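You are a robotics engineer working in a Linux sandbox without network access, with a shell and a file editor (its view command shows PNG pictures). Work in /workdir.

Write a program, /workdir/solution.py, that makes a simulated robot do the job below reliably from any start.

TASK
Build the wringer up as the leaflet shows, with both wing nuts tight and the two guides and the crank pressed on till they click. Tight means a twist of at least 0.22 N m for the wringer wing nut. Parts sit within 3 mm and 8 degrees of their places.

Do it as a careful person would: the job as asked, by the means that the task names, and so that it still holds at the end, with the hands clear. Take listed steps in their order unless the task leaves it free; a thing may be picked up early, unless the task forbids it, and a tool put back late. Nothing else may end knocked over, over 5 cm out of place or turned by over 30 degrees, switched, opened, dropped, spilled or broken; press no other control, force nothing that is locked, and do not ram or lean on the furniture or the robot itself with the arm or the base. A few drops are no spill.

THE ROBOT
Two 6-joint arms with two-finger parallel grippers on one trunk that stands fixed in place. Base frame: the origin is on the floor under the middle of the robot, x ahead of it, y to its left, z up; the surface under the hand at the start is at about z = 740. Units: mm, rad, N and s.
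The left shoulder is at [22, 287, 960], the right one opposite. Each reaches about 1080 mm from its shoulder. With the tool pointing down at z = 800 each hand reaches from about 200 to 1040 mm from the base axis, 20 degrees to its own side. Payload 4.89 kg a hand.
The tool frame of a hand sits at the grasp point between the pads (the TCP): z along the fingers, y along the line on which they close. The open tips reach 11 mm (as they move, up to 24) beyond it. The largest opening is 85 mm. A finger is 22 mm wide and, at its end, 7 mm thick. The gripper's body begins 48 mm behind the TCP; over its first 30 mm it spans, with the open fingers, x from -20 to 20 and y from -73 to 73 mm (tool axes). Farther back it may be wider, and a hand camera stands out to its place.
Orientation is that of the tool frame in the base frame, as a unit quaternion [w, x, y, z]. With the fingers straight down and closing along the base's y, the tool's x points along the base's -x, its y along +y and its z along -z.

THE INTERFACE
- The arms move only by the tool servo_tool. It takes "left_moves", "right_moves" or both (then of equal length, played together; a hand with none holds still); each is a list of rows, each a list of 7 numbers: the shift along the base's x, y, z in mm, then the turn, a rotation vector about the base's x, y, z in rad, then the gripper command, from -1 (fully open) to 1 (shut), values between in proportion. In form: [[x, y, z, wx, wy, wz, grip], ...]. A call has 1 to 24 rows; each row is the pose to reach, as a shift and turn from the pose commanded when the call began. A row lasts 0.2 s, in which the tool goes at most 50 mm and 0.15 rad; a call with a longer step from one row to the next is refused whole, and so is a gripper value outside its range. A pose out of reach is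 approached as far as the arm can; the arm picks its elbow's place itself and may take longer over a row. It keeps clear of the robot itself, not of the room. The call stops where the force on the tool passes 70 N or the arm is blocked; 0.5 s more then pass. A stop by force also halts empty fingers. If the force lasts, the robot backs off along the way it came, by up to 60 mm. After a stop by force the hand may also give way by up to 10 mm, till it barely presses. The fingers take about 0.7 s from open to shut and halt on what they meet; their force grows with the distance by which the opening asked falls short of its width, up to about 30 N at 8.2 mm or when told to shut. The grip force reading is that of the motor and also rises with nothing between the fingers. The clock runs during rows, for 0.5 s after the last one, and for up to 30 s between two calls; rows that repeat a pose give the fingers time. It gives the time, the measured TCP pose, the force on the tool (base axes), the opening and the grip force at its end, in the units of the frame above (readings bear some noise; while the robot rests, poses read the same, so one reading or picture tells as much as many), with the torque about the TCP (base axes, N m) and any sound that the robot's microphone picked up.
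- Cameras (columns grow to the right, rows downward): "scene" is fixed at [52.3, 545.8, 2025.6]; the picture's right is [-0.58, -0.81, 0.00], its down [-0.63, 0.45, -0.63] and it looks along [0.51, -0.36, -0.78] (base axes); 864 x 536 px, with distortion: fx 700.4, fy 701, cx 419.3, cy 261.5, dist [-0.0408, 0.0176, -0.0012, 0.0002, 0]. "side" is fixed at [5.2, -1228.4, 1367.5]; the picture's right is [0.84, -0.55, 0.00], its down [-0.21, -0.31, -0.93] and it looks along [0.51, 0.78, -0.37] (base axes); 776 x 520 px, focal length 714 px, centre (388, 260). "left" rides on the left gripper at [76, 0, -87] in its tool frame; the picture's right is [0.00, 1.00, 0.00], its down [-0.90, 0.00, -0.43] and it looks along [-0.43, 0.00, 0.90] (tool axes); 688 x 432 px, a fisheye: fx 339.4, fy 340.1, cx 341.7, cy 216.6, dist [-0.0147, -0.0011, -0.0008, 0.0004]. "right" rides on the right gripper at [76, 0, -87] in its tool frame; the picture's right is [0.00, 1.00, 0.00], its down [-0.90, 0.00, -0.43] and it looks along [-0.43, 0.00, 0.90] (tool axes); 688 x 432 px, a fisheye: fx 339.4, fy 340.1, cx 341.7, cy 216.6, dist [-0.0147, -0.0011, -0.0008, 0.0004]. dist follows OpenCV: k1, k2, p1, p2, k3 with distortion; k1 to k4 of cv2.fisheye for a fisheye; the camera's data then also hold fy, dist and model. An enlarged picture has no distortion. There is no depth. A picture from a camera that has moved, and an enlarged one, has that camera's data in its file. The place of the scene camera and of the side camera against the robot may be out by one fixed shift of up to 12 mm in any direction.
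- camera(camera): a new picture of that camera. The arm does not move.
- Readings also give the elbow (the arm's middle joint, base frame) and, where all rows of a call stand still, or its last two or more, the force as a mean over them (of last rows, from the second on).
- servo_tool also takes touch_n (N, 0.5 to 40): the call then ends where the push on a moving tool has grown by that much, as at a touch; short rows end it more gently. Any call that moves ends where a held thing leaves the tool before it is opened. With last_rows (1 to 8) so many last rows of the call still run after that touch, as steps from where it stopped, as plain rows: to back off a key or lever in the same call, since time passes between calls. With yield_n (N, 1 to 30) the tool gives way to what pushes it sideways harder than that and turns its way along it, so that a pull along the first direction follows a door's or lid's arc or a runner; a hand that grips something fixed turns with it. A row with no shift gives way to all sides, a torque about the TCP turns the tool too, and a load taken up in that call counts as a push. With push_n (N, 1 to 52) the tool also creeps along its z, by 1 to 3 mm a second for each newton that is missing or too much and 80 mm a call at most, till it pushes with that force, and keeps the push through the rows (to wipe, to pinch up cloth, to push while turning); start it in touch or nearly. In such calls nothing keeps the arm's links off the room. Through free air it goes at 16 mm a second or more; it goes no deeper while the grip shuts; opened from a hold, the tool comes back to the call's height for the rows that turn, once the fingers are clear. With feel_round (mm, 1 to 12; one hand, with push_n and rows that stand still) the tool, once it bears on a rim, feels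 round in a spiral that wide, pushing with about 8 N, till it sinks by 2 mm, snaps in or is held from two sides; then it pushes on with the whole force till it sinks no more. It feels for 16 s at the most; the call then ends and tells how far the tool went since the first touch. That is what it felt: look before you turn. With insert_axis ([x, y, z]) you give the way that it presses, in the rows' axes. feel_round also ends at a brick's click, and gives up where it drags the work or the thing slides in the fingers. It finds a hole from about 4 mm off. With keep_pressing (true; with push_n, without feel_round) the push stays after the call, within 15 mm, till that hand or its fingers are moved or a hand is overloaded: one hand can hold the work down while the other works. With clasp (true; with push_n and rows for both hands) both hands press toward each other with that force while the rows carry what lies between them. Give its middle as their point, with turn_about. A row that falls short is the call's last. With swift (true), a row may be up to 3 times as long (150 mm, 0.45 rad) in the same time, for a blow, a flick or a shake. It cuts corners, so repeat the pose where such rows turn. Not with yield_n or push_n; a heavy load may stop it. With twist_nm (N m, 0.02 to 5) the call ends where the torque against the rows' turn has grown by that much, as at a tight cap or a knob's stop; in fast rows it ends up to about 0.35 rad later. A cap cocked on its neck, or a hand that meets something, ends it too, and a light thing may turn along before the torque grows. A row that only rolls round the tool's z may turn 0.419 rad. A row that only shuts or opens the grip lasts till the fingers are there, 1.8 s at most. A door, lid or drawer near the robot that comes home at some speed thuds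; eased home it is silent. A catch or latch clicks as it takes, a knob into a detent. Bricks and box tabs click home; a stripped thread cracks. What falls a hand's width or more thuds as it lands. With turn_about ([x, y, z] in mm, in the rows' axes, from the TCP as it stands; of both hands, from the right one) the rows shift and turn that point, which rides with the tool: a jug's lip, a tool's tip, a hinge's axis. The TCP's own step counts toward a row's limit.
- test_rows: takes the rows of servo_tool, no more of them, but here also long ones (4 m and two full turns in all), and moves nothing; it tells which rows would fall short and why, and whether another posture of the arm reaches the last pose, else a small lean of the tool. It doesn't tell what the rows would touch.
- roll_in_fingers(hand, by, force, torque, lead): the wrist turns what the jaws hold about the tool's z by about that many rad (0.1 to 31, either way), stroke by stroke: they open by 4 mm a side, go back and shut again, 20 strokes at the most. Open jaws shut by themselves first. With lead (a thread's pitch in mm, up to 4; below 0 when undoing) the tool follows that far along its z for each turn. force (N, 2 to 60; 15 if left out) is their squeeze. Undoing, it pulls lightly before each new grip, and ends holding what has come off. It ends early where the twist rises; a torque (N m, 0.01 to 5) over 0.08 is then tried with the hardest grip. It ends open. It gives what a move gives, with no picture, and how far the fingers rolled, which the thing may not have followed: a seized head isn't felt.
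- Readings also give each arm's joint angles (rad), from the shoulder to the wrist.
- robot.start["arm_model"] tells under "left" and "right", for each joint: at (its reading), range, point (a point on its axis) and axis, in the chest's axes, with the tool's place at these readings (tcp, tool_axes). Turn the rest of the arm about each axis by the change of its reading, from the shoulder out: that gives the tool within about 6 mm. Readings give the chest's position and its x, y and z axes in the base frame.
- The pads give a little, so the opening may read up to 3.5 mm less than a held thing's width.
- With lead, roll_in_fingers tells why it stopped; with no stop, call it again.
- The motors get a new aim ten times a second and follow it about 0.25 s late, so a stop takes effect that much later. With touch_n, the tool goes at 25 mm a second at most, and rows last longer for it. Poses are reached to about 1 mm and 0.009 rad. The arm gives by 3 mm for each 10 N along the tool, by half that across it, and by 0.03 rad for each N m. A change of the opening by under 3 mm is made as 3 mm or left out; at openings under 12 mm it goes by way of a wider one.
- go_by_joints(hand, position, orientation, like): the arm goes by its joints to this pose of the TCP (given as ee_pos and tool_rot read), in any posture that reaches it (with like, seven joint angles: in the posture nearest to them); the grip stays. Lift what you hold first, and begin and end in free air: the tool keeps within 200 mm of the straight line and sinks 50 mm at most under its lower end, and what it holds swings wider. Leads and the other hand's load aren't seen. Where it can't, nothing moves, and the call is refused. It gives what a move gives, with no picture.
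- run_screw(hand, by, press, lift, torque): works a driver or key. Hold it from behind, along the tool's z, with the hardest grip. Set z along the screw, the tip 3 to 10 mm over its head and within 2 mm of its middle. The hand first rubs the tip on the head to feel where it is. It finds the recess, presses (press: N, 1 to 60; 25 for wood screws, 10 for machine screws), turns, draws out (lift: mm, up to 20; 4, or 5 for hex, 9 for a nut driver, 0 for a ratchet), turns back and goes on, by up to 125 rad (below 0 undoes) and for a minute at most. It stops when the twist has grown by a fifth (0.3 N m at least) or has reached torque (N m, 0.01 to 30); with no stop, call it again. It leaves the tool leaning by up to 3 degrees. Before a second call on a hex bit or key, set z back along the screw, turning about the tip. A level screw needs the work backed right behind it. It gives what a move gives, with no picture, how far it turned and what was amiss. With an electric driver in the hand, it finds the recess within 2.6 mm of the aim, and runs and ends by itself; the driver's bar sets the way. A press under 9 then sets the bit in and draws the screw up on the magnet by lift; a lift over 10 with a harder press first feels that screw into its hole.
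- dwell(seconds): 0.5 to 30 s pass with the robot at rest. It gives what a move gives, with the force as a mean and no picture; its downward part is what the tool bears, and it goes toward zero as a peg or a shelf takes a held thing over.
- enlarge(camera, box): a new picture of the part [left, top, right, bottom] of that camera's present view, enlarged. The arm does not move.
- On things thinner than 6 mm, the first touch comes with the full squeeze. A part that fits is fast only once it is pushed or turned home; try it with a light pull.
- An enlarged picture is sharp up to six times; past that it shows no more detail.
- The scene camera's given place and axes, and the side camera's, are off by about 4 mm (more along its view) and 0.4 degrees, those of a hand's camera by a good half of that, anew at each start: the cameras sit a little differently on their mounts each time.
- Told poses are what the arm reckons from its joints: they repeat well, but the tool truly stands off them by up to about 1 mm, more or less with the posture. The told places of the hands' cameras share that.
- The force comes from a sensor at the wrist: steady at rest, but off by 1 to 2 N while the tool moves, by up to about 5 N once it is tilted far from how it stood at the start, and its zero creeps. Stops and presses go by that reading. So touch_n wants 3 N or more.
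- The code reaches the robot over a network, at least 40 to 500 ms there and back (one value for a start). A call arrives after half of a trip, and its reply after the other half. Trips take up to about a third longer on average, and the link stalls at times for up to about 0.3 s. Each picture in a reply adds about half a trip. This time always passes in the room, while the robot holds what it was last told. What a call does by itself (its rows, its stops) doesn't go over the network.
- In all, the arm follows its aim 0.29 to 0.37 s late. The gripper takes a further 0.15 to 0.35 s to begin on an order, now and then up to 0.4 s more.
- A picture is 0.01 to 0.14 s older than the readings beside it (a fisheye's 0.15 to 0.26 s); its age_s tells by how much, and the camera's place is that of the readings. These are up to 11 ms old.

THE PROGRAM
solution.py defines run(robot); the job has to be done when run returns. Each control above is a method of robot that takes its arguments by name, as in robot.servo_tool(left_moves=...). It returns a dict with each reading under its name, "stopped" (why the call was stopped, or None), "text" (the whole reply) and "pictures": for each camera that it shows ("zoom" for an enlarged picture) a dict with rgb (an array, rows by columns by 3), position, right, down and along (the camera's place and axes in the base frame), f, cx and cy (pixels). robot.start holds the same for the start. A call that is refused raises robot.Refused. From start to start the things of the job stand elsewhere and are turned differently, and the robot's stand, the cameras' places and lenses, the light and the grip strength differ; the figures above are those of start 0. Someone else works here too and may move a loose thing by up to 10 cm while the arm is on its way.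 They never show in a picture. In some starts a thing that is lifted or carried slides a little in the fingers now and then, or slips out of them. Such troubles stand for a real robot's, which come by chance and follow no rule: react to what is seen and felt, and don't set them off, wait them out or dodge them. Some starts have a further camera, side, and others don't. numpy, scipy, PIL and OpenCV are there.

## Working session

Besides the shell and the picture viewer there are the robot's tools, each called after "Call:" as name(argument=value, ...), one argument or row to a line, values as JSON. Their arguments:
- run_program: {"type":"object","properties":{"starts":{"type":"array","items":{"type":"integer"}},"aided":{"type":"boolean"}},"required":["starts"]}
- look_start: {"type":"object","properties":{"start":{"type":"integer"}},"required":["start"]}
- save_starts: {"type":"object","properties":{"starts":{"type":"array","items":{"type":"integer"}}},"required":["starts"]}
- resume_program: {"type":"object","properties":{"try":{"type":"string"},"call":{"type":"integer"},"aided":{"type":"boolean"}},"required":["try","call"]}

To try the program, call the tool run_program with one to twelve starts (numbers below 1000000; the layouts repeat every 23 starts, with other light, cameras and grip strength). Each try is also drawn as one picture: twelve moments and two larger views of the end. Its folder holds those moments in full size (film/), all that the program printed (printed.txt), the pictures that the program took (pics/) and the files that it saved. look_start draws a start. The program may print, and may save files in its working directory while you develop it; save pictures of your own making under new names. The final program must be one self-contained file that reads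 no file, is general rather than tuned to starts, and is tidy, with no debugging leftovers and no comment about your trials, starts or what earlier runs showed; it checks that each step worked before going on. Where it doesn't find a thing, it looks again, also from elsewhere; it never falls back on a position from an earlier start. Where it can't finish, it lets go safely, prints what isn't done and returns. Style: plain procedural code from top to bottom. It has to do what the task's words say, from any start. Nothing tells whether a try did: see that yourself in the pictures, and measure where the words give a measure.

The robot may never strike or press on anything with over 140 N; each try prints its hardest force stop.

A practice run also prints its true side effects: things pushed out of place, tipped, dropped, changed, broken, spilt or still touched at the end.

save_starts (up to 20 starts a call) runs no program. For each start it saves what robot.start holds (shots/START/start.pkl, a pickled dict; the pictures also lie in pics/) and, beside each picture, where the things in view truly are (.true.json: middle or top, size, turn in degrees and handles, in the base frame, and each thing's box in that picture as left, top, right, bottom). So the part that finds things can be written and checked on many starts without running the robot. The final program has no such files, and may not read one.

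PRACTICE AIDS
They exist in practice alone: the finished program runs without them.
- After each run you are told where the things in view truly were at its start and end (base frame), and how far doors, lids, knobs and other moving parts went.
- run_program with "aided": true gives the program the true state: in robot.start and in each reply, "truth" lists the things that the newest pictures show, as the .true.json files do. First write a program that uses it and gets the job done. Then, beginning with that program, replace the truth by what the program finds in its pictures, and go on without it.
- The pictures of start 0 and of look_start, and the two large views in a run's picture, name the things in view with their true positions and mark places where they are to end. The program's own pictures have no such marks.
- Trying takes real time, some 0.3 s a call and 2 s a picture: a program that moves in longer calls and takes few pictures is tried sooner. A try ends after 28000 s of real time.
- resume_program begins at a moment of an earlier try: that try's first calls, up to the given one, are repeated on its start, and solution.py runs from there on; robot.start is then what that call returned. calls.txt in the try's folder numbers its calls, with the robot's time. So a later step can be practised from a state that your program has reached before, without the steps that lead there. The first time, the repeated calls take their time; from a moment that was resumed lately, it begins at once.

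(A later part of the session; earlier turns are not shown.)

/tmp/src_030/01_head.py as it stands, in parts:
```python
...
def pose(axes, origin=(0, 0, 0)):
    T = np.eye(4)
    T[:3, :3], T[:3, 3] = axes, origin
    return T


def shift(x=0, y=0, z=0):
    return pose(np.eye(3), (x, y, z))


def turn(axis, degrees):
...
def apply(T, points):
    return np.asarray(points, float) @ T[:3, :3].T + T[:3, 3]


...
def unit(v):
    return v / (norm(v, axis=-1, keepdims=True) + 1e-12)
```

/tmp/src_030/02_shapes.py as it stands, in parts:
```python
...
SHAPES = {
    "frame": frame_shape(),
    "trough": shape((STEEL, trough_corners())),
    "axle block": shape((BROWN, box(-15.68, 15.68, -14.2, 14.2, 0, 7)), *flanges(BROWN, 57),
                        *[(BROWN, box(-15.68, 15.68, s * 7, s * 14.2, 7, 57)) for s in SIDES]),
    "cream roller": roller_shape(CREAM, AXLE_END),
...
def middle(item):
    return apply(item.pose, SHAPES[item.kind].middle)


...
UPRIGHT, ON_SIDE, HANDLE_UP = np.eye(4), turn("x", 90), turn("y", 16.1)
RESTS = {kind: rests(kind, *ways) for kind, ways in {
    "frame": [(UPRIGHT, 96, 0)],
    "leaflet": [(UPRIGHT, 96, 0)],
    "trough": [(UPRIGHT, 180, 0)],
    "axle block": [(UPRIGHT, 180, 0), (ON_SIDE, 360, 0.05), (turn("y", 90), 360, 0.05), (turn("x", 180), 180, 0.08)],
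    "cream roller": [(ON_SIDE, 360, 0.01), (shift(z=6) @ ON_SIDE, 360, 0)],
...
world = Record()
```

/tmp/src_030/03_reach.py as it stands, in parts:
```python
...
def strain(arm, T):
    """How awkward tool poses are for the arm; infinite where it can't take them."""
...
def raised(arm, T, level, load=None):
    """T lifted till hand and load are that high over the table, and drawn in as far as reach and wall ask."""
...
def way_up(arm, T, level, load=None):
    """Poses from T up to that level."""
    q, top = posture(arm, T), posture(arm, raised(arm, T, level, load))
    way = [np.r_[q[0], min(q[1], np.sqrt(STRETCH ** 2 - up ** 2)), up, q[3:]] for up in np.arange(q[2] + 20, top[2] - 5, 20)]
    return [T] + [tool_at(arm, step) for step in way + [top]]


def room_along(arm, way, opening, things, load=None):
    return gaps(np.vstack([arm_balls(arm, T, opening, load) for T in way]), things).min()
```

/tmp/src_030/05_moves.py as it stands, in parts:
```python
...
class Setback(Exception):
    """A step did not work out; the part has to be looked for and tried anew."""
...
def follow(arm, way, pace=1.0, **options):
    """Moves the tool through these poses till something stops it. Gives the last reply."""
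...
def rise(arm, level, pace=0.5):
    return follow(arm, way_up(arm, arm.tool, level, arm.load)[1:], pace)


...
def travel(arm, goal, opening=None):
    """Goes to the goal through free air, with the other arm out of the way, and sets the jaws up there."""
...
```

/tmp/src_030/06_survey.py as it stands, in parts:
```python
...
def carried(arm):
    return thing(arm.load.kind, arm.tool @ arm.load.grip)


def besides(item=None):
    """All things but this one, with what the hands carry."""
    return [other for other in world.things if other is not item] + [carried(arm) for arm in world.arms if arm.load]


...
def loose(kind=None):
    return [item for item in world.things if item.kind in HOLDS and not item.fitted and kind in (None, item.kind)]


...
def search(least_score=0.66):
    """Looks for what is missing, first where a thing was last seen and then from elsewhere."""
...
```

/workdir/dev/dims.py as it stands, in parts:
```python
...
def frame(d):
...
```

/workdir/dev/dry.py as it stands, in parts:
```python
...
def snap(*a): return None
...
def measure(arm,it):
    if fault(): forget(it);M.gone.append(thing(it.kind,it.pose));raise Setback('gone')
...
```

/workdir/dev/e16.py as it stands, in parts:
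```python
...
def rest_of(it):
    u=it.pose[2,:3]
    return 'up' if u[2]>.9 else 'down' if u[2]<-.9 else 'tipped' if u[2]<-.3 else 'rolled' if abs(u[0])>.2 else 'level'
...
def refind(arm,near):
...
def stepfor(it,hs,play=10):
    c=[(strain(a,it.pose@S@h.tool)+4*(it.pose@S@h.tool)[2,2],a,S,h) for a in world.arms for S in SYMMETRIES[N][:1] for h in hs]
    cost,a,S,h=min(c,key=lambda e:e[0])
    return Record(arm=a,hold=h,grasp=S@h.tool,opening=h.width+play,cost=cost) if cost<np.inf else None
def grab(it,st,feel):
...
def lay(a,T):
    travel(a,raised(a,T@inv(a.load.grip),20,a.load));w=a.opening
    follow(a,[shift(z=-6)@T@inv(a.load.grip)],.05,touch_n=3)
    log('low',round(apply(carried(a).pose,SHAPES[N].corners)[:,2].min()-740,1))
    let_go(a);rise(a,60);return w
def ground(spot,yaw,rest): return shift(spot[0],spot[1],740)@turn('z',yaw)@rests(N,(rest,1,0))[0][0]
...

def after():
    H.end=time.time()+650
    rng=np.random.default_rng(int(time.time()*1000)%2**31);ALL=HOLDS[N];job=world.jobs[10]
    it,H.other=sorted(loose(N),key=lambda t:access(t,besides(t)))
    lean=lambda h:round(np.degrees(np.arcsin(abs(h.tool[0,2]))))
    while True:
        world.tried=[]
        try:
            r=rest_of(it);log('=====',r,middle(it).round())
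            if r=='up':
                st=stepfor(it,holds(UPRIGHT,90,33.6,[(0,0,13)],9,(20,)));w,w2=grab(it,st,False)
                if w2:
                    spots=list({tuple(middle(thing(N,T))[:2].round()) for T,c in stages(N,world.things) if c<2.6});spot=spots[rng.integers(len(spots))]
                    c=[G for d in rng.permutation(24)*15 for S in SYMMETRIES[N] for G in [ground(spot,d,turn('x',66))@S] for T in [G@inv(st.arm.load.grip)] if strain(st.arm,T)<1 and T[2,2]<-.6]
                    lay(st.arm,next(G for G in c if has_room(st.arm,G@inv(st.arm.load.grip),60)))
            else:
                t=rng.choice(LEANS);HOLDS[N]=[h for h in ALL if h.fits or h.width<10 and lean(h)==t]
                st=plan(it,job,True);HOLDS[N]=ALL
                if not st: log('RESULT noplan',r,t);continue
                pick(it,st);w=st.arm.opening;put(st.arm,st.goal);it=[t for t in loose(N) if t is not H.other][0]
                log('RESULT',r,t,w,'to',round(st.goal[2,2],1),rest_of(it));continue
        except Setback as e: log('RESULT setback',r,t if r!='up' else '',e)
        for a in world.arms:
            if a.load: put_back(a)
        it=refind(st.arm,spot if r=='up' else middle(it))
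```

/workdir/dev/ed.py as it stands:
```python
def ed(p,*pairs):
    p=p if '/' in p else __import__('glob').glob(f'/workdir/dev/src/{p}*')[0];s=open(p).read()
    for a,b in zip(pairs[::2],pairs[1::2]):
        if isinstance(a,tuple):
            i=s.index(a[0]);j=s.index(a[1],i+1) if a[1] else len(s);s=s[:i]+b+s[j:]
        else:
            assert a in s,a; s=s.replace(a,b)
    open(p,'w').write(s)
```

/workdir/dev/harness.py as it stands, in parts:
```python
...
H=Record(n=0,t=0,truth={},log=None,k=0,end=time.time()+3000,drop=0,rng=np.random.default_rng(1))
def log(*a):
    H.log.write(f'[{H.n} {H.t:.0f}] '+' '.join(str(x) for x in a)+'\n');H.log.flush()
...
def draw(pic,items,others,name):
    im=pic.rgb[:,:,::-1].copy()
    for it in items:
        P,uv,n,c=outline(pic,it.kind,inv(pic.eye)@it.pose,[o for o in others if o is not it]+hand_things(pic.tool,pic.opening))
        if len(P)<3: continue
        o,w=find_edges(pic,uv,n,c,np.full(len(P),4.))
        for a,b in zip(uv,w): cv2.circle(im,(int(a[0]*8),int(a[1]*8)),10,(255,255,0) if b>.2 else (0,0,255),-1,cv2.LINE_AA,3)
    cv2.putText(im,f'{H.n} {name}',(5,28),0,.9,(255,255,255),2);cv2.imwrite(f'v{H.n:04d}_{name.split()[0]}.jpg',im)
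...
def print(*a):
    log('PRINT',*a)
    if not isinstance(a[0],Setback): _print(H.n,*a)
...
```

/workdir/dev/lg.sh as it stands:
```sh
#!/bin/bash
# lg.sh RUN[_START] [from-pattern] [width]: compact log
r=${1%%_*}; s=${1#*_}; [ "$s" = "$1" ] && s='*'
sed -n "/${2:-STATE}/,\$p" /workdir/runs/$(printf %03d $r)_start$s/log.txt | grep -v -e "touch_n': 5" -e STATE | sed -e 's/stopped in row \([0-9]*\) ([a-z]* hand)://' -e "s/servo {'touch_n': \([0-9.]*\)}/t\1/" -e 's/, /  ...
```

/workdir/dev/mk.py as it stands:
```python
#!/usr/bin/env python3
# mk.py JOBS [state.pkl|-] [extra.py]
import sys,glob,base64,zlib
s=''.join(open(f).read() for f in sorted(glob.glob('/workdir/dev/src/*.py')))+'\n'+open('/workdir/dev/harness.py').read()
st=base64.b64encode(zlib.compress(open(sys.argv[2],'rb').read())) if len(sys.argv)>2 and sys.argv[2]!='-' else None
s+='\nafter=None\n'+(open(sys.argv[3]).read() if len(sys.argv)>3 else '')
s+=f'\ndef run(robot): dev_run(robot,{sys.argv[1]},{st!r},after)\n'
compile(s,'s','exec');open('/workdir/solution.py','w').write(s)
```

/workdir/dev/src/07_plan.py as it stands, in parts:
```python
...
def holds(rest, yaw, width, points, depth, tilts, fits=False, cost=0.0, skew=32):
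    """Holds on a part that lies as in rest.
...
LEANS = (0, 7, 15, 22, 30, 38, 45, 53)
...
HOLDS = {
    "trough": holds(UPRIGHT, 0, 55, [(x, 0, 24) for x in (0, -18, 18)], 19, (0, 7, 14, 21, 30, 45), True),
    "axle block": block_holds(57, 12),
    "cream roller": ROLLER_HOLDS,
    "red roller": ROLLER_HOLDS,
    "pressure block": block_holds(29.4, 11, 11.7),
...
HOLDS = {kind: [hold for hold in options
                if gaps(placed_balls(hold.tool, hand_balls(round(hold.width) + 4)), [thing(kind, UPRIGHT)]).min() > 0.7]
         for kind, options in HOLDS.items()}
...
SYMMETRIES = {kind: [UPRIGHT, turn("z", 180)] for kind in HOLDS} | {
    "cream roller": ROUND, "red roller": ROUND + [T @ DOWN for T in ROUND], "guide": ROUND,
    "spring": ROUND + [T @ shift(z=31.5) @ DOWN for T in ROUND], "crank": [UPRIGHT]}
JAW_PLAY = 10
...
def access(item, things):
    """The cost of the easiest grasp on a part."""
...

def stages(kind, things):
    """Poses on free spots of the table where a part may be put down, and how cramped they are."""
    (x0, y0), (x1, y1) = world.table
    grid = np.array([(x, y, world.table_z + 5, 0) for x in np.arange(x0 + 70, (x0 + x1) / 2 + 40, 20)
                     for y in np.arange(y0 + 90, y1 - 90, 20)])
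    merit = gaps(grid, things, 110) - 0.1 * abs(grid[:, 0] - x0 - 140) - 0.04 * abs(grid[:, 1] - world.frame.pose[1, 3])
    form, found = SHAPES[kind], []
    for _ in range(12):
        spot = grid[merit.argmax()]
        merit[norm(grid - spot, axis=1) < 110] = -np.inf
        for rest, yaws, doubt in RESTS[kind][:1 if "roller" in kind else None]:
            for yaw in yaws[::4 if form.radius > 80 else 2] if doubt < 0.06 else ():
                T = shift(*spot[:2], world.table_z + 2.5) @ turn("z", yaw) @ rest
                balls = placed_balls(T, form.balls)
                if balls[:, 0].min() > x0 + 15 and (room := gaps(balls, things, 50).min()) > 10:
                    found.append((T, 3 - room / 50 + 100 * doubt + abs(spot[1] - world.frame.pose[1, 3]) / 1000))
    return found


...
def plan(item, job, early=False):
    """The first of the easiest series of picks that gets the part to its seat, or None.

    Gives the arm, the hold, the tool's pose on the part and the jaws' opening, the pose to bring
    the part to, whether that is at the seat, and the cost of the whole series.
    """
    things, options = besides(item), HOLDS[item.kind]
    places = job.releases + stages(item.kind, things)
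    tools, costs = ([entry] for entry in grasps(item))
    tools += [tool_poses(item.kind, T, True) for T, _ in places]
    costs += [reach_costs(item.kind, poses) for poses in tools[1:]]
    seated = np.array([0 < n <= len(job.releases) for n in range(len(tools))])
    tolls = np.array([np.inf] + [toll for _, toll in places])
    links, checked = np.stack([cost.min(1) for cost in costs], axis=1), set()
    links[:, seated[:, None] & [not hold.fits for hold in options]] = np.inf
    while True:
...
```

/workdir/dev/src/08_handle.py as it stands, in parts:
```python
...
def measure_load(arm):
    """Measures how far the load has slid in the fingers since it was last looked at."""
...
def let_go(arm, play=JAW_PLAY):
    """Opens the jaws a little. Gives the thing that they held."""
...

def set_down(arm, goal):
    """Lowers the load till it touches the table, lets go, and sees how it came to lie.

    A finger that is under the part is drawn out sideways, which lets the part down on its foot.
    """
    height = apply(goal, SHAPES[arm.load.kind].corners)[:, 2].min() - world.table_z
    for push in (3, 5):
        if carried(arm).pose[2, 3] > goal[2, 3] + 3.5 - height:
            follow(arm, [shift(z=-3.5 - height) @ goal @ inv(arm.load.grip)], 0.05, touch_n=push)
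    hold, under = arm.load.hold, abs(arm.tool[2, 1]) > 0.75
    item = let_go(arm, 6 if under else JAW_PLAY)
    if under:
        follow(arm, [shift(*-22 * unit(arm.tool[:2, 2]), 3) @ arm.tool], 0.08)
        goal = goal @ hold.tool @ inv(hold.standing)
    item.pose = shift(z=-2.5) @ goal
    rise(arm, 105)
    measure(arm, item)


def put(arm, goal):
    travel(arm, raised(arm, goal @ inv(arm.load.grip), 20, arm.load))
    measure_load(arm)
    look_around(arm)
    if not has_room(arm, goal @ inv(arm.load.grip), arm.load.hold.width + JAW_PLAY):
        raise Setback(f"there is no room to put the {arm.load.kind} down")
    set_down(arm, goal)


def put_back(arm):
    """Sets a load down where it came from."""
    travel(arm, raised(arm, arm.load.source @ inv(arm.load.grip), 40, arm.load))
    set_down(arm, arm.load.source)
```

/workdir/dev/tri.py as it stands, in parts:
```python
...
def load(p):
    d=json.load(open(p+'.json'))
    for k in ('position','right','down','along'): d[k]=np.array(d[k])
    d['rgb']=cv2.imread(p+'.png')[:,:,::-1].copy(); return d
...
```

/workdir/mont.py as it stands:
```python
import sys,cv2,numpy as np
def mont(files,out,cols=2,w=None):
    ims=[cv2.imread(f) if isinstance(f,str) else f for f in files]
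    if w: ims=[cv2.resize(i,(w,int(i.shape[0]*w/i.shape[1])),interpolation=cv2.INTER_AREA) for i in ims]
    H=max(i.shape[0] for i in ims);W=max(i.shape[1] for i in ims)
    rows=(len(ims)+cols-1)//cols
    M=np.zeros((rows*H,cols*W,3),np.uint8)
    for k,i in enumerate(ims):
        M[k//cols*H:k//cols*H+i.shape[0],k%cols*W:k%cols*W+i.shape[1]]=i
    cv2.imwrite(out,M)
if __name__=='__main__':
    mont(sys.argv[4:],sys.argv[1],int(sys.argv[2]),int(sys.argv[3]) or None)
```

Call:
run_program(
  starts=[103,96,107,29],
  aided=true,
)

```text
start 103: the program ran to its end; ended at 415 s after 176 calls; force stops 0; side effects: wringer nut1 is still touched; picture: runs/031_start103/film.png
truly, at the start (base frame, mm): drip trough middle [690.0, 71.0, 752.0], turned -88.0 degrees; forked axle block middle [740.0, -441.0, 768.0], turned -25.0 degrees; forked axle block middle [678.0, -68.0, 768.0], turned -165.0 degrees; cream driven roller middle [658.0, 366.0, 766.0], turned 180.0 degrees; red top roller middle [732.0, 380.0, 766.0], turned 0.0 degrees; pale pressure block middle [991.0, -35.0, 760.0], turned -130.0 degrees; pale pressure block middle [953.0, -285.0, 760.0], turned -111.0 degrees; steel coil spring middle [727.0, -331.0, 756.0], turned 178.0 degrees; steel coil spring middle [861.0, -303.0, 756.0], turned -81.0 degrees; green top yoke middle [916.0, 389.0, 746.0], turned -176.0 degrees; beech feed board middle [999.0, 176.0, 746.0], turned -85.0 degrees; wringer wing nut middle [870.0, -109.0, 748.0], turned 165.0 degrees; wringer wing nut middle [701.0, -149.0, 748.0], turned 147.0 degrees; black cloth guide middle [637.0, -157.0, 751.0], turned 172.0 degrees; black cloth guide middle [1059.0, -55.0, 751.0], turned -144.0 degrees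; wringer crank middle [851.0, -209.0, 753.0], turned 10.0 degrees
truly, at the end (base frame, mm): drip trough middle [690.0, 71.0, 752.0], turned -88.0 degrees; forked axle block middle [740.0, -441.0, 768.0], turned -25.0 degrees; forked axle block middle [678.0, -68.0, 768.0], turned -165.0 degrees; cream driven roller middle [658.0, 366.0, 766.0], turned 180.0 degrees; red top roller middle [732.0, 380.0, 766.0], turned 0.0 degrees; pale pressure block middle [991.0, -35.0, 760.0], turned -130.0 degrees; pale pressure block middle [953.0, -285.0, 760.0], turned -111.0 degrees; steel coil spring middle [727.0, -331.0, 756.0], turned 178.0 degrees; steel coil spring middle [861.0, -303.0, 756.0], turned -81.0 degrees; green top yoke middle [916.0, 389.0, 746.0], turned -176.0 degrees; beech feed board middle [999.0, 176.0, 746.0], turned -85.0 degrees; wringer wing nut middle [870.0, -109.0, 748.0], turned 165.0 degrees; wringer wing nut middle [724.0, -185.0, 810.0], turned -73.0 degrees; black cloth guide middle [637.0, -157.0, 751.0], turned 172.0 degrees; black cloth guide middle [1059.0, -55.0, 751.0], turned -144.0 degrees; wringer crank middle [851.0, -209.0, 753.0], turned 10.0 degrees
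176 [('dev_run', 1978), ('after', 2048)] StopIteration()
176 real 344 cpu 27

start 96: the program ran to its end; ended at 348 s after 161 calls; force stops 0; side effects: wringer nut1 is still touched; picture: runs/031_start96/film.png
truly, at the start (base frame, mm): drip trough middle [676.0, 49.0, 752.0], turned -92.0 degrees; forked axle block middle [739.0, -197.0, 768.0], turned -146.0 degrees; forked axle block middle [771.0, -355.0, 768.0], turned 157.0 degrees; cream driven roller middle [658.0, 366.0, 766.0], turned 180.0 degrees; red top roller middle [732.0, 380.0, 766.0], turned 0.0 degrees; pale pressure block middle [748.0, 14.0, 760.0], turned 174.0 degrees; pale pressure block middle [648.0, -85.0, 760.0], turned -88.0 degrees; steel coil spring middle [740.0, -261.0, 756.0], turned 49.0 degrees; steel coil spring middle [864.0, -349.0, 756.0], turned -95.0 degrees; green top yoke middle [834.0, 342.0, 746.0], turned -91.0 degrees; beech feed board middle [944.0, 320.0, 746.0], turned 75.0 degrees; wringer wing nut middle [822.0, -117.0, 748.0], turned 118.0 degrees; wringer wing nut middle [914.0, -154.0, 748.0], turned -63.0 degrees; black cloth guide middle [903.0, -422.0, 751.0], turned 120.0 degrees; black cloth guide middle [980.0, -341.0, 751.0], turned 148.0 degrees; wringer crank middle [1018.0, -130.0, 753.0], turned 12.0 degrees
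truly, at the end (base frame, mm): drip trough middle [676.0, 49.0, 752.0], turned -92.0 degrees; forked axle block middle [739.0, -197.0, 768.0], turned -146.0 degrees; forked axle block middle [771.0, -355.0, 768.0], turned 157.0 degrees; cream driven roller middle [658.0, 366.0, 766.0], turned 180.0 degrees; red top roller middle [732.0, 380.0, 766.0], turned 0.0 degrees; pale pressure block middle [748.0, 14.0, 760.0], turned 174.0 degrees; pale pressure block middle [648.0, -85.0, 760.0], turned -88.0 degrees; steel coil spring middle [740.0, -261.0, 756.0], turned 49.0 degrees; steel coil spring middle [864.0, -349.0, 756.0], turned -95.0 degrees; green top yoke middle [834.0, 342.0, 746.0], turned -91.0 degrees; beech feed board middle [944.0, 320.0, 746.0], turned 75.0 degrees; wringer wing nut middle [822.0, -117.0, 748.0], turned 118.0 degrees; wringer wing nut middle [643.0, -215.0, 809.0], turned -90.0 degrees; black cloth guide middle [903.0, -422.0, 751.0], turned 120.0 degrees; black cloth guide middle [980.0, -341.0, 751.0], turned 148.0 degrees; wringer crank middle [1018.0, -130.0, 753.0], turned 12.0 degrees
161 [('dev_run', 1978), ('after', 2048)] StopIteration()
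161 real 307 cpu 27

start 107: the program ran to its end; ended at 372 s after 191 calls; force stops 0; side effects: wringer nut0 is still touched; picture: runs/031_start107/film.png
truly, at the start (base frame, mm): drip trough middle [675.0, -103.0, 752.0], turned 57.0 degrees; forked axle block middle [1025.0, -282.0, 768.0], turned 110.0 degrees; forked axle block middle [828.0, -660.0, 768.0], turned 131.0 degrees; cream driven roller middle [658.0, 166.0, 766.0], turned 180.0 degrees; red top roller middle [732.0, 180.0, 766.0], turned 0.0 degrees; pale pressure block middle [722.0, -626.0, 760.0], turned 177.0 degrees; pale pressure block middle [830.0, -346.0, 760.0], turned -179.0 degrees; steel coil spring middle [633.0, -456.0, 756.0], turned -81.0 degrees; steel coil spring middle [1005.0, -518.0, 756.0], turned 139.0 degrees; green top yoke middle [845.0, 144.0, 746.0], turned -90.0 degrees; beech feed board middle [976.0, 7.0, 746.0], turned 101.0 degrees; wringer wing nut middle [762.0, -304.0, 748.0], turned 24.0 degrees; wringer wing nut middle [927.0, -269.0, 748.0], turned -48.0 degrees; black cloth guide middle [776.0, -365.0, 751.0], turned -78.0 degrees; black cloth guide middle [919.0, -381.0, 751.0], turned 75.0 degrees; wringer crank middle [845.0, -489.0, 753.0], turned -11.0 degrees
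truly, at the end (base frame, mm): drip trough middle [675.0, -103.0, 752.0], turned 57.0 degrees; forked axle block middle [1025.0, -282.0, 768.0], turned 110.0 degrees; forked axle block middle [828.0, -660.0, 768.0], turned 131.0 degrees; cream driven roller middle [658.0, 166.0, 766.0], turned 180.0 degrees; red top roller middle [732.0, 180.0, 766.0], turned 0.0 degrees; pale pressure block middle [722.0, -626.0, 760.0], turned 177.0 degrees; pale pressure block middle [830.0, -346.0, 760.0], turned -179.0 degrees; steel coil spring middle [633.0, -456.0, 756.0], turned -81.0 degrees; steel coil spring middle [1005.0, -518.0, 756.0], turned 139.0 degrees; green top yoke middle [845.0, 144.0, 746.0], turned -90.0 degrees; beech feed board middle [976.0, 7.0, 746.0], turned 101.0 degrees; wringer wing nut middle [649.0, -306.0, 809.0], turned 87.0 degrees; wringer wing nut middle [927.0, -269.0, 748.0], turned -48.0 degrees; black cloth guide middle [776.0, -365.0, 751.0], turned -78.0 degrees; black cloth guide middle [919.0, -381.0, 751.0], turned 75.0 degrees; wringer crank middle [845.0, -489.0, 753.0], turned -11.0 degrees
191 [('dev_run', 1978), ('after', 2048)] StopIteration()
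191 real 342 cpu 29

start 29: the program ran to its end; ended at 390 s after 178 calls; force stops 0; side effects: none; picture: runs/031_start29/film.png
truly, at the start (base frame, mm): drip trough middle [680.0, -243.0, 752.0], turned 77.0 degrees; forked axle block middle [777.0, -521.0, 768.0], turned -89.0 degrees; forked axle block middle [968.0, -372.0, 768.0], turned 151.0 degrees; cream driven roller middle [658.0, 166.0, 766.0], turned 180.0 degrees; red top roller middle [732.0, 180.0, 766.0], turned 0.0 degrees; pale pressure block middle [775.0, -677.0, 760.0], turned -87.0 degrees; pale pressure block middle [637.0, -436.0, 760.0], turned -150.0 degrees; steel coil spring middle [965.0, -441.0, 756.0], turned -156.0 degrees; steel coil spring middle [650.0, -377.0, 756.0], turned -159.0 degrees; green top yoke middle [836.0, 155.0, 746.0], turned -93.0 degrees; beech feed board middle [939.0, 178.0, 746.0], turned 104.0 degrees; wringer wing nut middle [700.0, -619.0, 748.0], turned -132.0 degrees; wringer wing nut middle [864.0, -563.0, 748.0], turned 25.0 degrees; black cloth guide middle [698.0, -421.0, 751.0], turned -29.0 degrees; black cloth guide middle [935.0, -497.0, 751.0], turned -149.0 degrees; wringer crank middle [858.0, -402.0, 753.0], turned 16.0 degrees
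truly, at the end (base frame, mm): drip trough middle [680.0, -243.0, 752.0], turned 77.0 degrees; forked axle block middle [777.0, -521.0, 768.0], turned -89.0 degrees; forked axle block middle [968.0, -372.0, 768.0], turned 151.0 degrees; cream driven roller middle [658.0, 166.0, 766.0], turned 180.0 degrees; red top roller middle [732.0, 180.0, 766.0], turned 0.0 degrees; pale pressure block middle [775.0, -677.0, 760.0], turned -87.0 degrees; pale pressure block middle [637.0, -436.0, 760.0], turned -150.0 degrees; steel coil spring middle [965.0, -441.0, 756.0], turned -156.0 degrees; steel coil spring middle [650.0, -377.0, 756.0], turned -159.0 degrees; green top yoke middle [836.0, 155.0, 746.0], turned -93.0 degrees; beech feed board middle [939.0, 178.0, 746.0], turned 104.0 degrees; wringer wing nut middle [700.0, -619.0, 748.0], turned -132.0 degrees; wringer wing nut middle [707.0, 58.0, 753.0], turned 117.0 degrees; black cloth guide middle [698.0, -421.0, 751.0], turned -29.0 degrees; black cloth guide middle [935.0, -497.0, 751.0], turned -149.0 degrees; wringer crank middle [858.0, -402.0, 753.0], turned 16.0 degrees
178 [('dev_run', 1978), ('after', 2042), ('rest_of', 1996)] AttributeError("'NoneType' object has no attribute 'pose'")
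178 real 297 cpu 25
```

```bash
cd /workdir; for s in 103 96 107 29; do echo == $s; grep RESULT runs/031_start$s/log.txt | cut -d' ' -f1,4-; done; dev/lg.sh 31_29 '=====' 150 | tail -22
```

```text
== 103
[110 level 0 10.1 to 0.8 up
[148 tipped 7 10.1 to 0.8 rolled
[167 rolled 0 10.1 to 0.8 up
== 96
[113 level 30 10.1 to 0.8 up
[131 noplan tipped 45
[152 tipped 0 10.1 to 0.8 up
== 107
[101 level 15 9.9 to 0.8 up
[142 tipped 0 9.9 to 0.8 up
[182 tipped 0 9.9 to 0.8 up
== 29
[94 setback level 0 the wing nut slipped out of the fingers
131 missing ['wing nut']
133 missing ['wing nut']
135 missing ['wing nut']
137 missing ['wing nut']
139 missing ['wing nut']
142 missing ['wing nut']
144 missing ['wing nut']
147 missing ['wing nut']
152 missing ['wing nut']
154 missing ['wing nut']
157 missing ['wing nut']
159 missing ['wing nut']
161 missing ['wing nut']
163 missing ['wing nut']
165 missing ['wing nut']
170 missing ['wing nut']
172 missing ['wing nut']
174 missing ['wing nut']
176 missing ['wing nut']
178 missing ['wing nut']
178 PRINT [('dev_run' 1978) ('after' 2042) ('rest_of' 1996)] AttributeError("'NoneType' object has no attribute 'pose'")
178 PRINT real 297 cpu 25
```

```bash
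cd /workdir; dev/lg.sh 31_29 '=====' 190 | head -16;  dev/lg.sh 31_103 '=====' 170 | sed -n '/^1[34][0-9] /p' | tail -16; cd runs; python3 ../mont.py ../pics/m1.png 4 390 031_start29/v00*_t.jpg 031_start103/v01[34]*_[tl].jpg 031_start107/v00*_[tl].jpg 031_start96/v01[01]*_[tl].jpg; ls 031_start103/v01[34]*
```

```text
81 ===== level [864. -561. 748.]
81 PICK wing nut [864. -561. 748.] right 5.1 k 0 [[-0.0 0.0 45.0] [55.0 1.0 91.0] [0.0 0.0 1.0] [0.0 0.0 12.0]]
86 recognise ['wing nut'] 0.91 ('wing nut' ([863. -563. 748.]) ([-0.7 0.4 -0.2]) ([-0. 1. -0.])) 
86 measure wing nut 0.46 [1. 1.] [-1.28 -1.56 0. 0. 0. 0.53] true [-0.7 0.4 -0.2]
88 measure wing nut 0.92 [0.98 1.] [0.53 -0.04 0. -0. -0. -0.13] true [-0.2 0.3 -0.2]
90 shut 9.9
91 take 0.92 [-0.14 0.03 0. 0.03 0. -0.16] w 9.9 true [-0.4 0.5 -0.2]
94 servo {} [703.2 -97.7 1039.4] F [1.8 -1.1 0.2] M [0.16 0.12 0.14] w 0.0 heard: thud | the held thing left the tool; the commanded pose is now the measured one
94 RESULT setback level 0 the wing nut slipped out of the fingers
99 missing ['wing nut']
103 missing ['wing nut']
105 missing ['wing nut']
108 missing ['wing nut']
113 missing ['wing nut']
115 missing ['wing nut']
118 missing ['wing nut']
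133 recognise ['wing nut'] 0.86 ('wing nut' ([642. -274. 746.]) ([0.2 -0.1 -0.7]) ([-0. 0.86 -0.52])) 
133 measure wing nut 0.37 [1. 0.95] [-0.03 -0.31 0. -0. 0. 0.17] true [0.2 -0.1 -0.7]
135 recognise ['wing nut'] 0.88 ('wing nut' ([642. -274. 746.]) ([0.3 0.2 -0.7]) ([0. 0.86 -0.52])) 
135 measure wing nut 0.49 [0.95 1.] [0.26 0.25 0. -0. -0. -0.69] true [0.3 0.2 -0.7]
137 shut 10.1
138 take 0.94 [-0.38 -0.06 0.19 -0.11 -0.03 0.03] w 10.1 true [0.9 0.1 -0.6]
142 load wing nut 0.68 [0.85 0.93] [0. 0. 0. 0. 0. 0.] w 10.1 F [1.3 1.3 0.4] true [1. 0.5 0.1]
144 t3 [709.0 -196.3 764.5] F [2.8 1.0 1.1] M [-0.03 0.18 -0.01] w 10.1 TOUCH
145 let go wing nut [-123.4 -234.63 4.82] tilt [32.2 7.3]
148 recognise ['wing nut'] 0.9 ('wing nut' ([744. -180. 748.]) ([-0.4 -0.3 0.8]) ([-0.33 0.95 0.])) 
148 measure wing nut 0.33 [1. 0.99] [9.28 5.63 7.76 -26.55 87.96 -34.72] true [-0.4 -0.3 0.8]
148 RESULT tipped 7 10.1 to 0.8 rolled
148 ===== rolled [744. -180. 748.]
148 PICK wing nut [744. -180. 748.] right 5.2 k 0 [[-7.0 -18.0 68.0] [54.0 14.0 100.0] [0.0 0.0 54.0] [0.0 -0.0 9.0]]
031_start103/v0133_m.jpg
031_start103/v0133_r.jpg
031_start103/v0135_m.jpg
031_start103/v0135_r.jpg
031_start103/v0138_t.jpg
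031_start103/v0142_l.jpg
031_start103/v0148_m.jpg
031_start103/v0148_r.jpg
```

View /workdir/pics/m1.png

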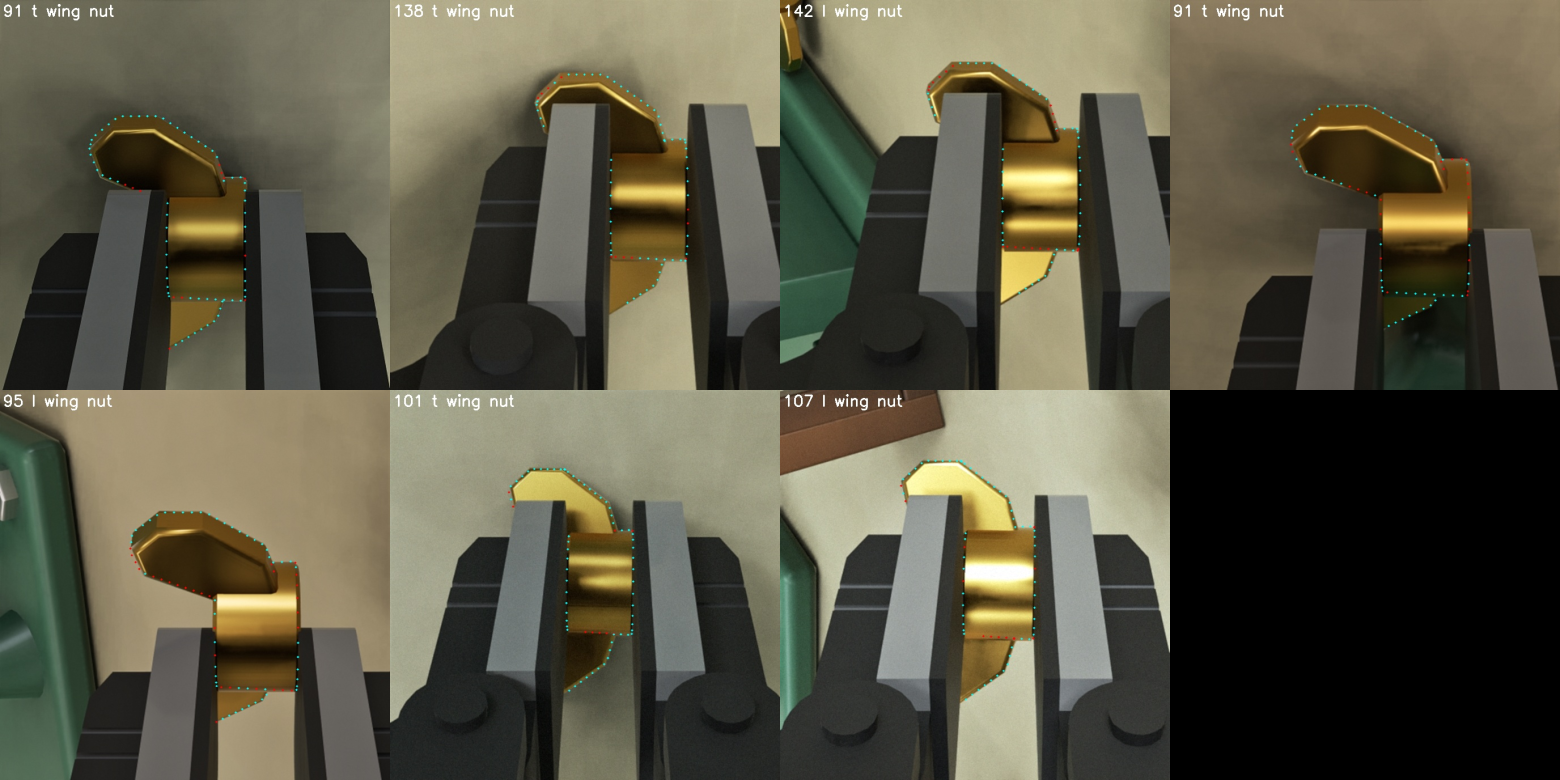

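```bash
cd /workdir; for s in 103 96 107; do dev/lg.sh 31_$s '=====' 150 | grep -A1 -E '^[0-9]+ t3 .* w (9|10)\.' | grep -v '^--'; done
```

```text
106 t3 [707.6 -191.0 764.4] F [1.9 1.2 1.9] M [-0.09 0.26 -0.04] w 10.1 TOUCH
107 let go wing nut [-123.9 -234.43 4.54] tilt [31. 11.1]
144 t3 [709.0 -196.3 764.5] F [2.8 1.0 1.1] M [-0.03 0.18 -0.01] w 10.1 TOUCH
145 let go wing nut [-123.4 -234.63 4.82] tilt [32.2 7.3]
163 t3 [708.4 -191.2 764.2] F [2.1 0.6 0.5] M [0.01 0.06 0.04] w 10.1 TOUCH
164 let go wing nut [-123.69 -234.5 5.12] tilt [30.8 11.2]
109 t3 [627.8 -225.2 764.3] F [-5.6 -2.9 1.7] M [0.26 -0.44 0.24] w 10.1 TOUCH
110 let go wing nut [-204.21 -264.79 5.08] tilt [32.4 5.7]
148 t3 [627.0 -215.2 764.1] F [-5.1 -2.9 2.2] M [0.26 -0.26 0.36] w 10.1 TOUCH
149 let go wing nut [-203.9 -265.07 5.08] tilt [32.9 -0.]
97 t3 [632.7 -296.4 764.4] F [3.3 -0.5 0.8] M [0.03 0.33 0.08] w 9.9 TOUCH
98 let go wing nut [-199.17 -155.49 5.06] tilt [33. -3.]
138 t3 [631.4 -304.7 764.8] F [3.3 0.0 1.0] M [0.0 0.39 0.01] w 9.9 TOUCH
139 let go wing nut [-199.61 -155.02 5.4] tilt [33.1 0.1]
178 t3 [631.3 -304.8 764.3] F [4.1 -0.2 1.6] M [0.02 0.43 0.07] w 9.9 TOUCH
179 let go wing nut [-199.56 -155.14 5.13] tilt [32.7 -0.1]
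```

```bash
cd /workdir; cat > dev/slides.py <<'E'
import sys,glob,re,numpy as np
for f in sorted(sum([glob.glob(f'/workdir/runs/{int(r):03d}_start*/log.txt') for r in sys.argv[1:]],[])):
    n=0;out=[];fresh=False;t0=0
    for l in open(f):
        t=int(l.split(']')[0].split()[1]) if l[0]=='[' and l[1].isdigit() else 0
        if '] take' in l: n+=1;fresh=True;t0=t
        if m:=re.search(r'PICK ([a-z ]+) \[',l): kind=m[1].split()[-1][:5]
        if fresh and '] load' in l:
            v=np.array(re.findall(r'\[([^\[\]]*)\]',l)[2].split(),float);d=np.linalg.norm(v[:3]);fresh=False
            if d>.1: out.append(f'{kind}{d:.1f}')
        if 'left the tool' in l and fresh: out.append(f"SLIP:{kind}@{float(re.search(r', ([0-9.]+)] F',l)[1])-740:.0f}/{t-t0}s");fresh=False
    print(f.split('/')[3],n,*out)
E
python3 dev/slides.py 24 27 28 29 30 31 | awk '$2>3'
```

```text
024_start46 11 SLIP:block@111/2s
024_start48 25 block2.8 nut1.3 nut2.8 SLIP:crank@88/2s crank0.8
024_start54 7 block2.5 SLIP:block@152/5s
024_start57 15 SLIP:block@313/5s
024_start62 12 SLIP:nut@93/3s block4.2 SLIP:sprin@93/2s
027_start24 10 block2.8
027_start26 22
027_start27 23
027_start28 16
027_start30 24 troug1.0
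027_start32 24
027_start36 25
027_start37 50 nut1.8 yoke5.3 SLIP:block@64/4s SLIP:guide@97/5s
027_start75 5 SLIP:crank@356/10s
028_start60 35
029_start38 22
029_start47 25
029_start83 34 SLIP:crank@46/8s
030_start103 20 SLIP:block@224/5s SLIP:block@140/9s rolle5.0
030_start104 26 block5.0 rolle5.0 SLIP:board@90/2s
030_start107 26
030_start108 27
030_start92 22
030_start94 27 SLIP:block@105/3s nut1.8 SLIP:guide@110/15s
030_start95 23
030_start96 14 SLIP:nut@218/17s troug1.5
030_start97 24
031_start103 5
031_start107 6
031_start96 4
```

```bash
cd /workdir/dev; python3 - <<'E'
from ed import ed
ed('07','def stages(kind, things):','def stages(item, things):',
'''    form, found = SHAPES[kind], []
    for _ in range(12):''','''    form, found = SHAPES[item.kind], []
    for _ in range(12):''',
'''        for rest, yaws, doubt in RESTS[kind][:1 if "roller" in kind else None]:''','''        detour = norm(spot[:2] - middle(item)[:2]) + abs(spot[1] - world.frame.pose[1, 3])
        for rest, yaws, doubt in RESTS[item.kind][:1 if "roller" in item.kind else None]:''',
'abs(spot[1] - world.frame.pose[1, 3]) / 1000','detour / 400','stages(item.kind, things)','stages(item, things)')
s=open('e16.py').read()
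s=s[:s.index('def after')]+'''
def set_down(arm, goal):
    height = apply(goal, SHAPES[arm.load.kind].corners)[:, 2].min() - world.table_z
    for push in (3, 5):
        if carried(arm).pose[2, 3] > goal[2, 3] + 3.5 - height:
            follow(arm, [shift(z=-3.5 - height) @ goal @ inv(arm.load.grip)], 0.05, touch_n=push)
    hold, under = arm.load.hold, abs(arm.tool[2, 1]) > 0.75
    z0,f0=arm.tool[2,3],arm.force
    item = let_go(arm, 6 if under else JAW_PLAY)
    if under:
        pic=snap(arm,item);draw(pic,[item],[],f'o {H.var}');H.info=[round(apply(item.pose,SHAPES[N].corners)[:,2].min()-740,1),round(arm.tool[2,3]-z0,1),round((arm.force-f0)[2],1)]
        follow(arm, [shift(*-22 * unit(arm.tool[:2, 2]), H.var[0]) @ arm.tool], H.var[1])
        goal = goal @ hold.tool @ inv(hold.standing)
    item.pose = shift(z=-2.5) @ goal
    rise(arm, 60,1)
    measure(arm, item)
def after():
    H.end=time.time()+800
    rng=np.random.default_rng(int(time.time()*1000)%2**31);ALL=HOLDS[N];job=world.jobs[10]
    it,H.other=sorted(loose(N),key=lambda t:access(t,besides(t)))
    lean=lambda h:round(np.degrees(np.arcsin(abs(h.tool[0,2]))))
    while True:
        world.tried=[];spot=middle(it)
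        try:
            r=rest_of(it);log('=====',r,middle(it).round())
            if r=='up':
                st=stepfor(it,holds(UPRIGHT,90,33.6,[(0,0,13)],9,(35,)));w,w2=grab(it,st,False)
                if w2:
                    c=[G for d in rng.permutation(24)*15 for S in SYMMETRIES[N] for G in [ground(spot,d,turn('x',80))@S] for T in [G@inv(st.arm.load.grip)] if strain(st.arm,T)<1 and T[2,2]<-.6]
                    lay(st.arm,next(G for G in c if room_along(st.arm,way_up(st.arm,G@inv(st.arm.load.grip),105),50,world.things)>3))
            else:
                t=rng.choice(LEANS[:6]);HOLDS[N]=[h for h in ALL if h.fits or h.width<10 and lean(h)==t]
                st=plan(it,job,True);HOLDS[N]=ALL
                if not st: log('RESULT noplan',r,t);continue
                H.var=[(3,.08),(-1,.08),(-1,.3)][rng.integers(3)];H.info=[]
                w,w2=grab(it,st,False)
                if not w2: raise Setback(f'missed {w}')
                travel(st.arm,raised(st.arm,st.goal@inv(st.arm.load.grip),20,st.arm.load));measure_load(st.arm);set_down(st.arm,st.goal);it=[t for t in loose(N) if t is not H.other][0]
                log('RESULT',H.var,rest_of(it),r,t,w,*H.info);continue
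        except Setback as e: log('RESULT setback',r,t if r!='up' else '',e)
        for a in world.arms:
            if a.load: put_back(a)
        it=refind(st.arm,spot)
'''
open('e16.py','w').write(s)
E
./mk.py '[]' - e16.py
```

```text
(no output)
```

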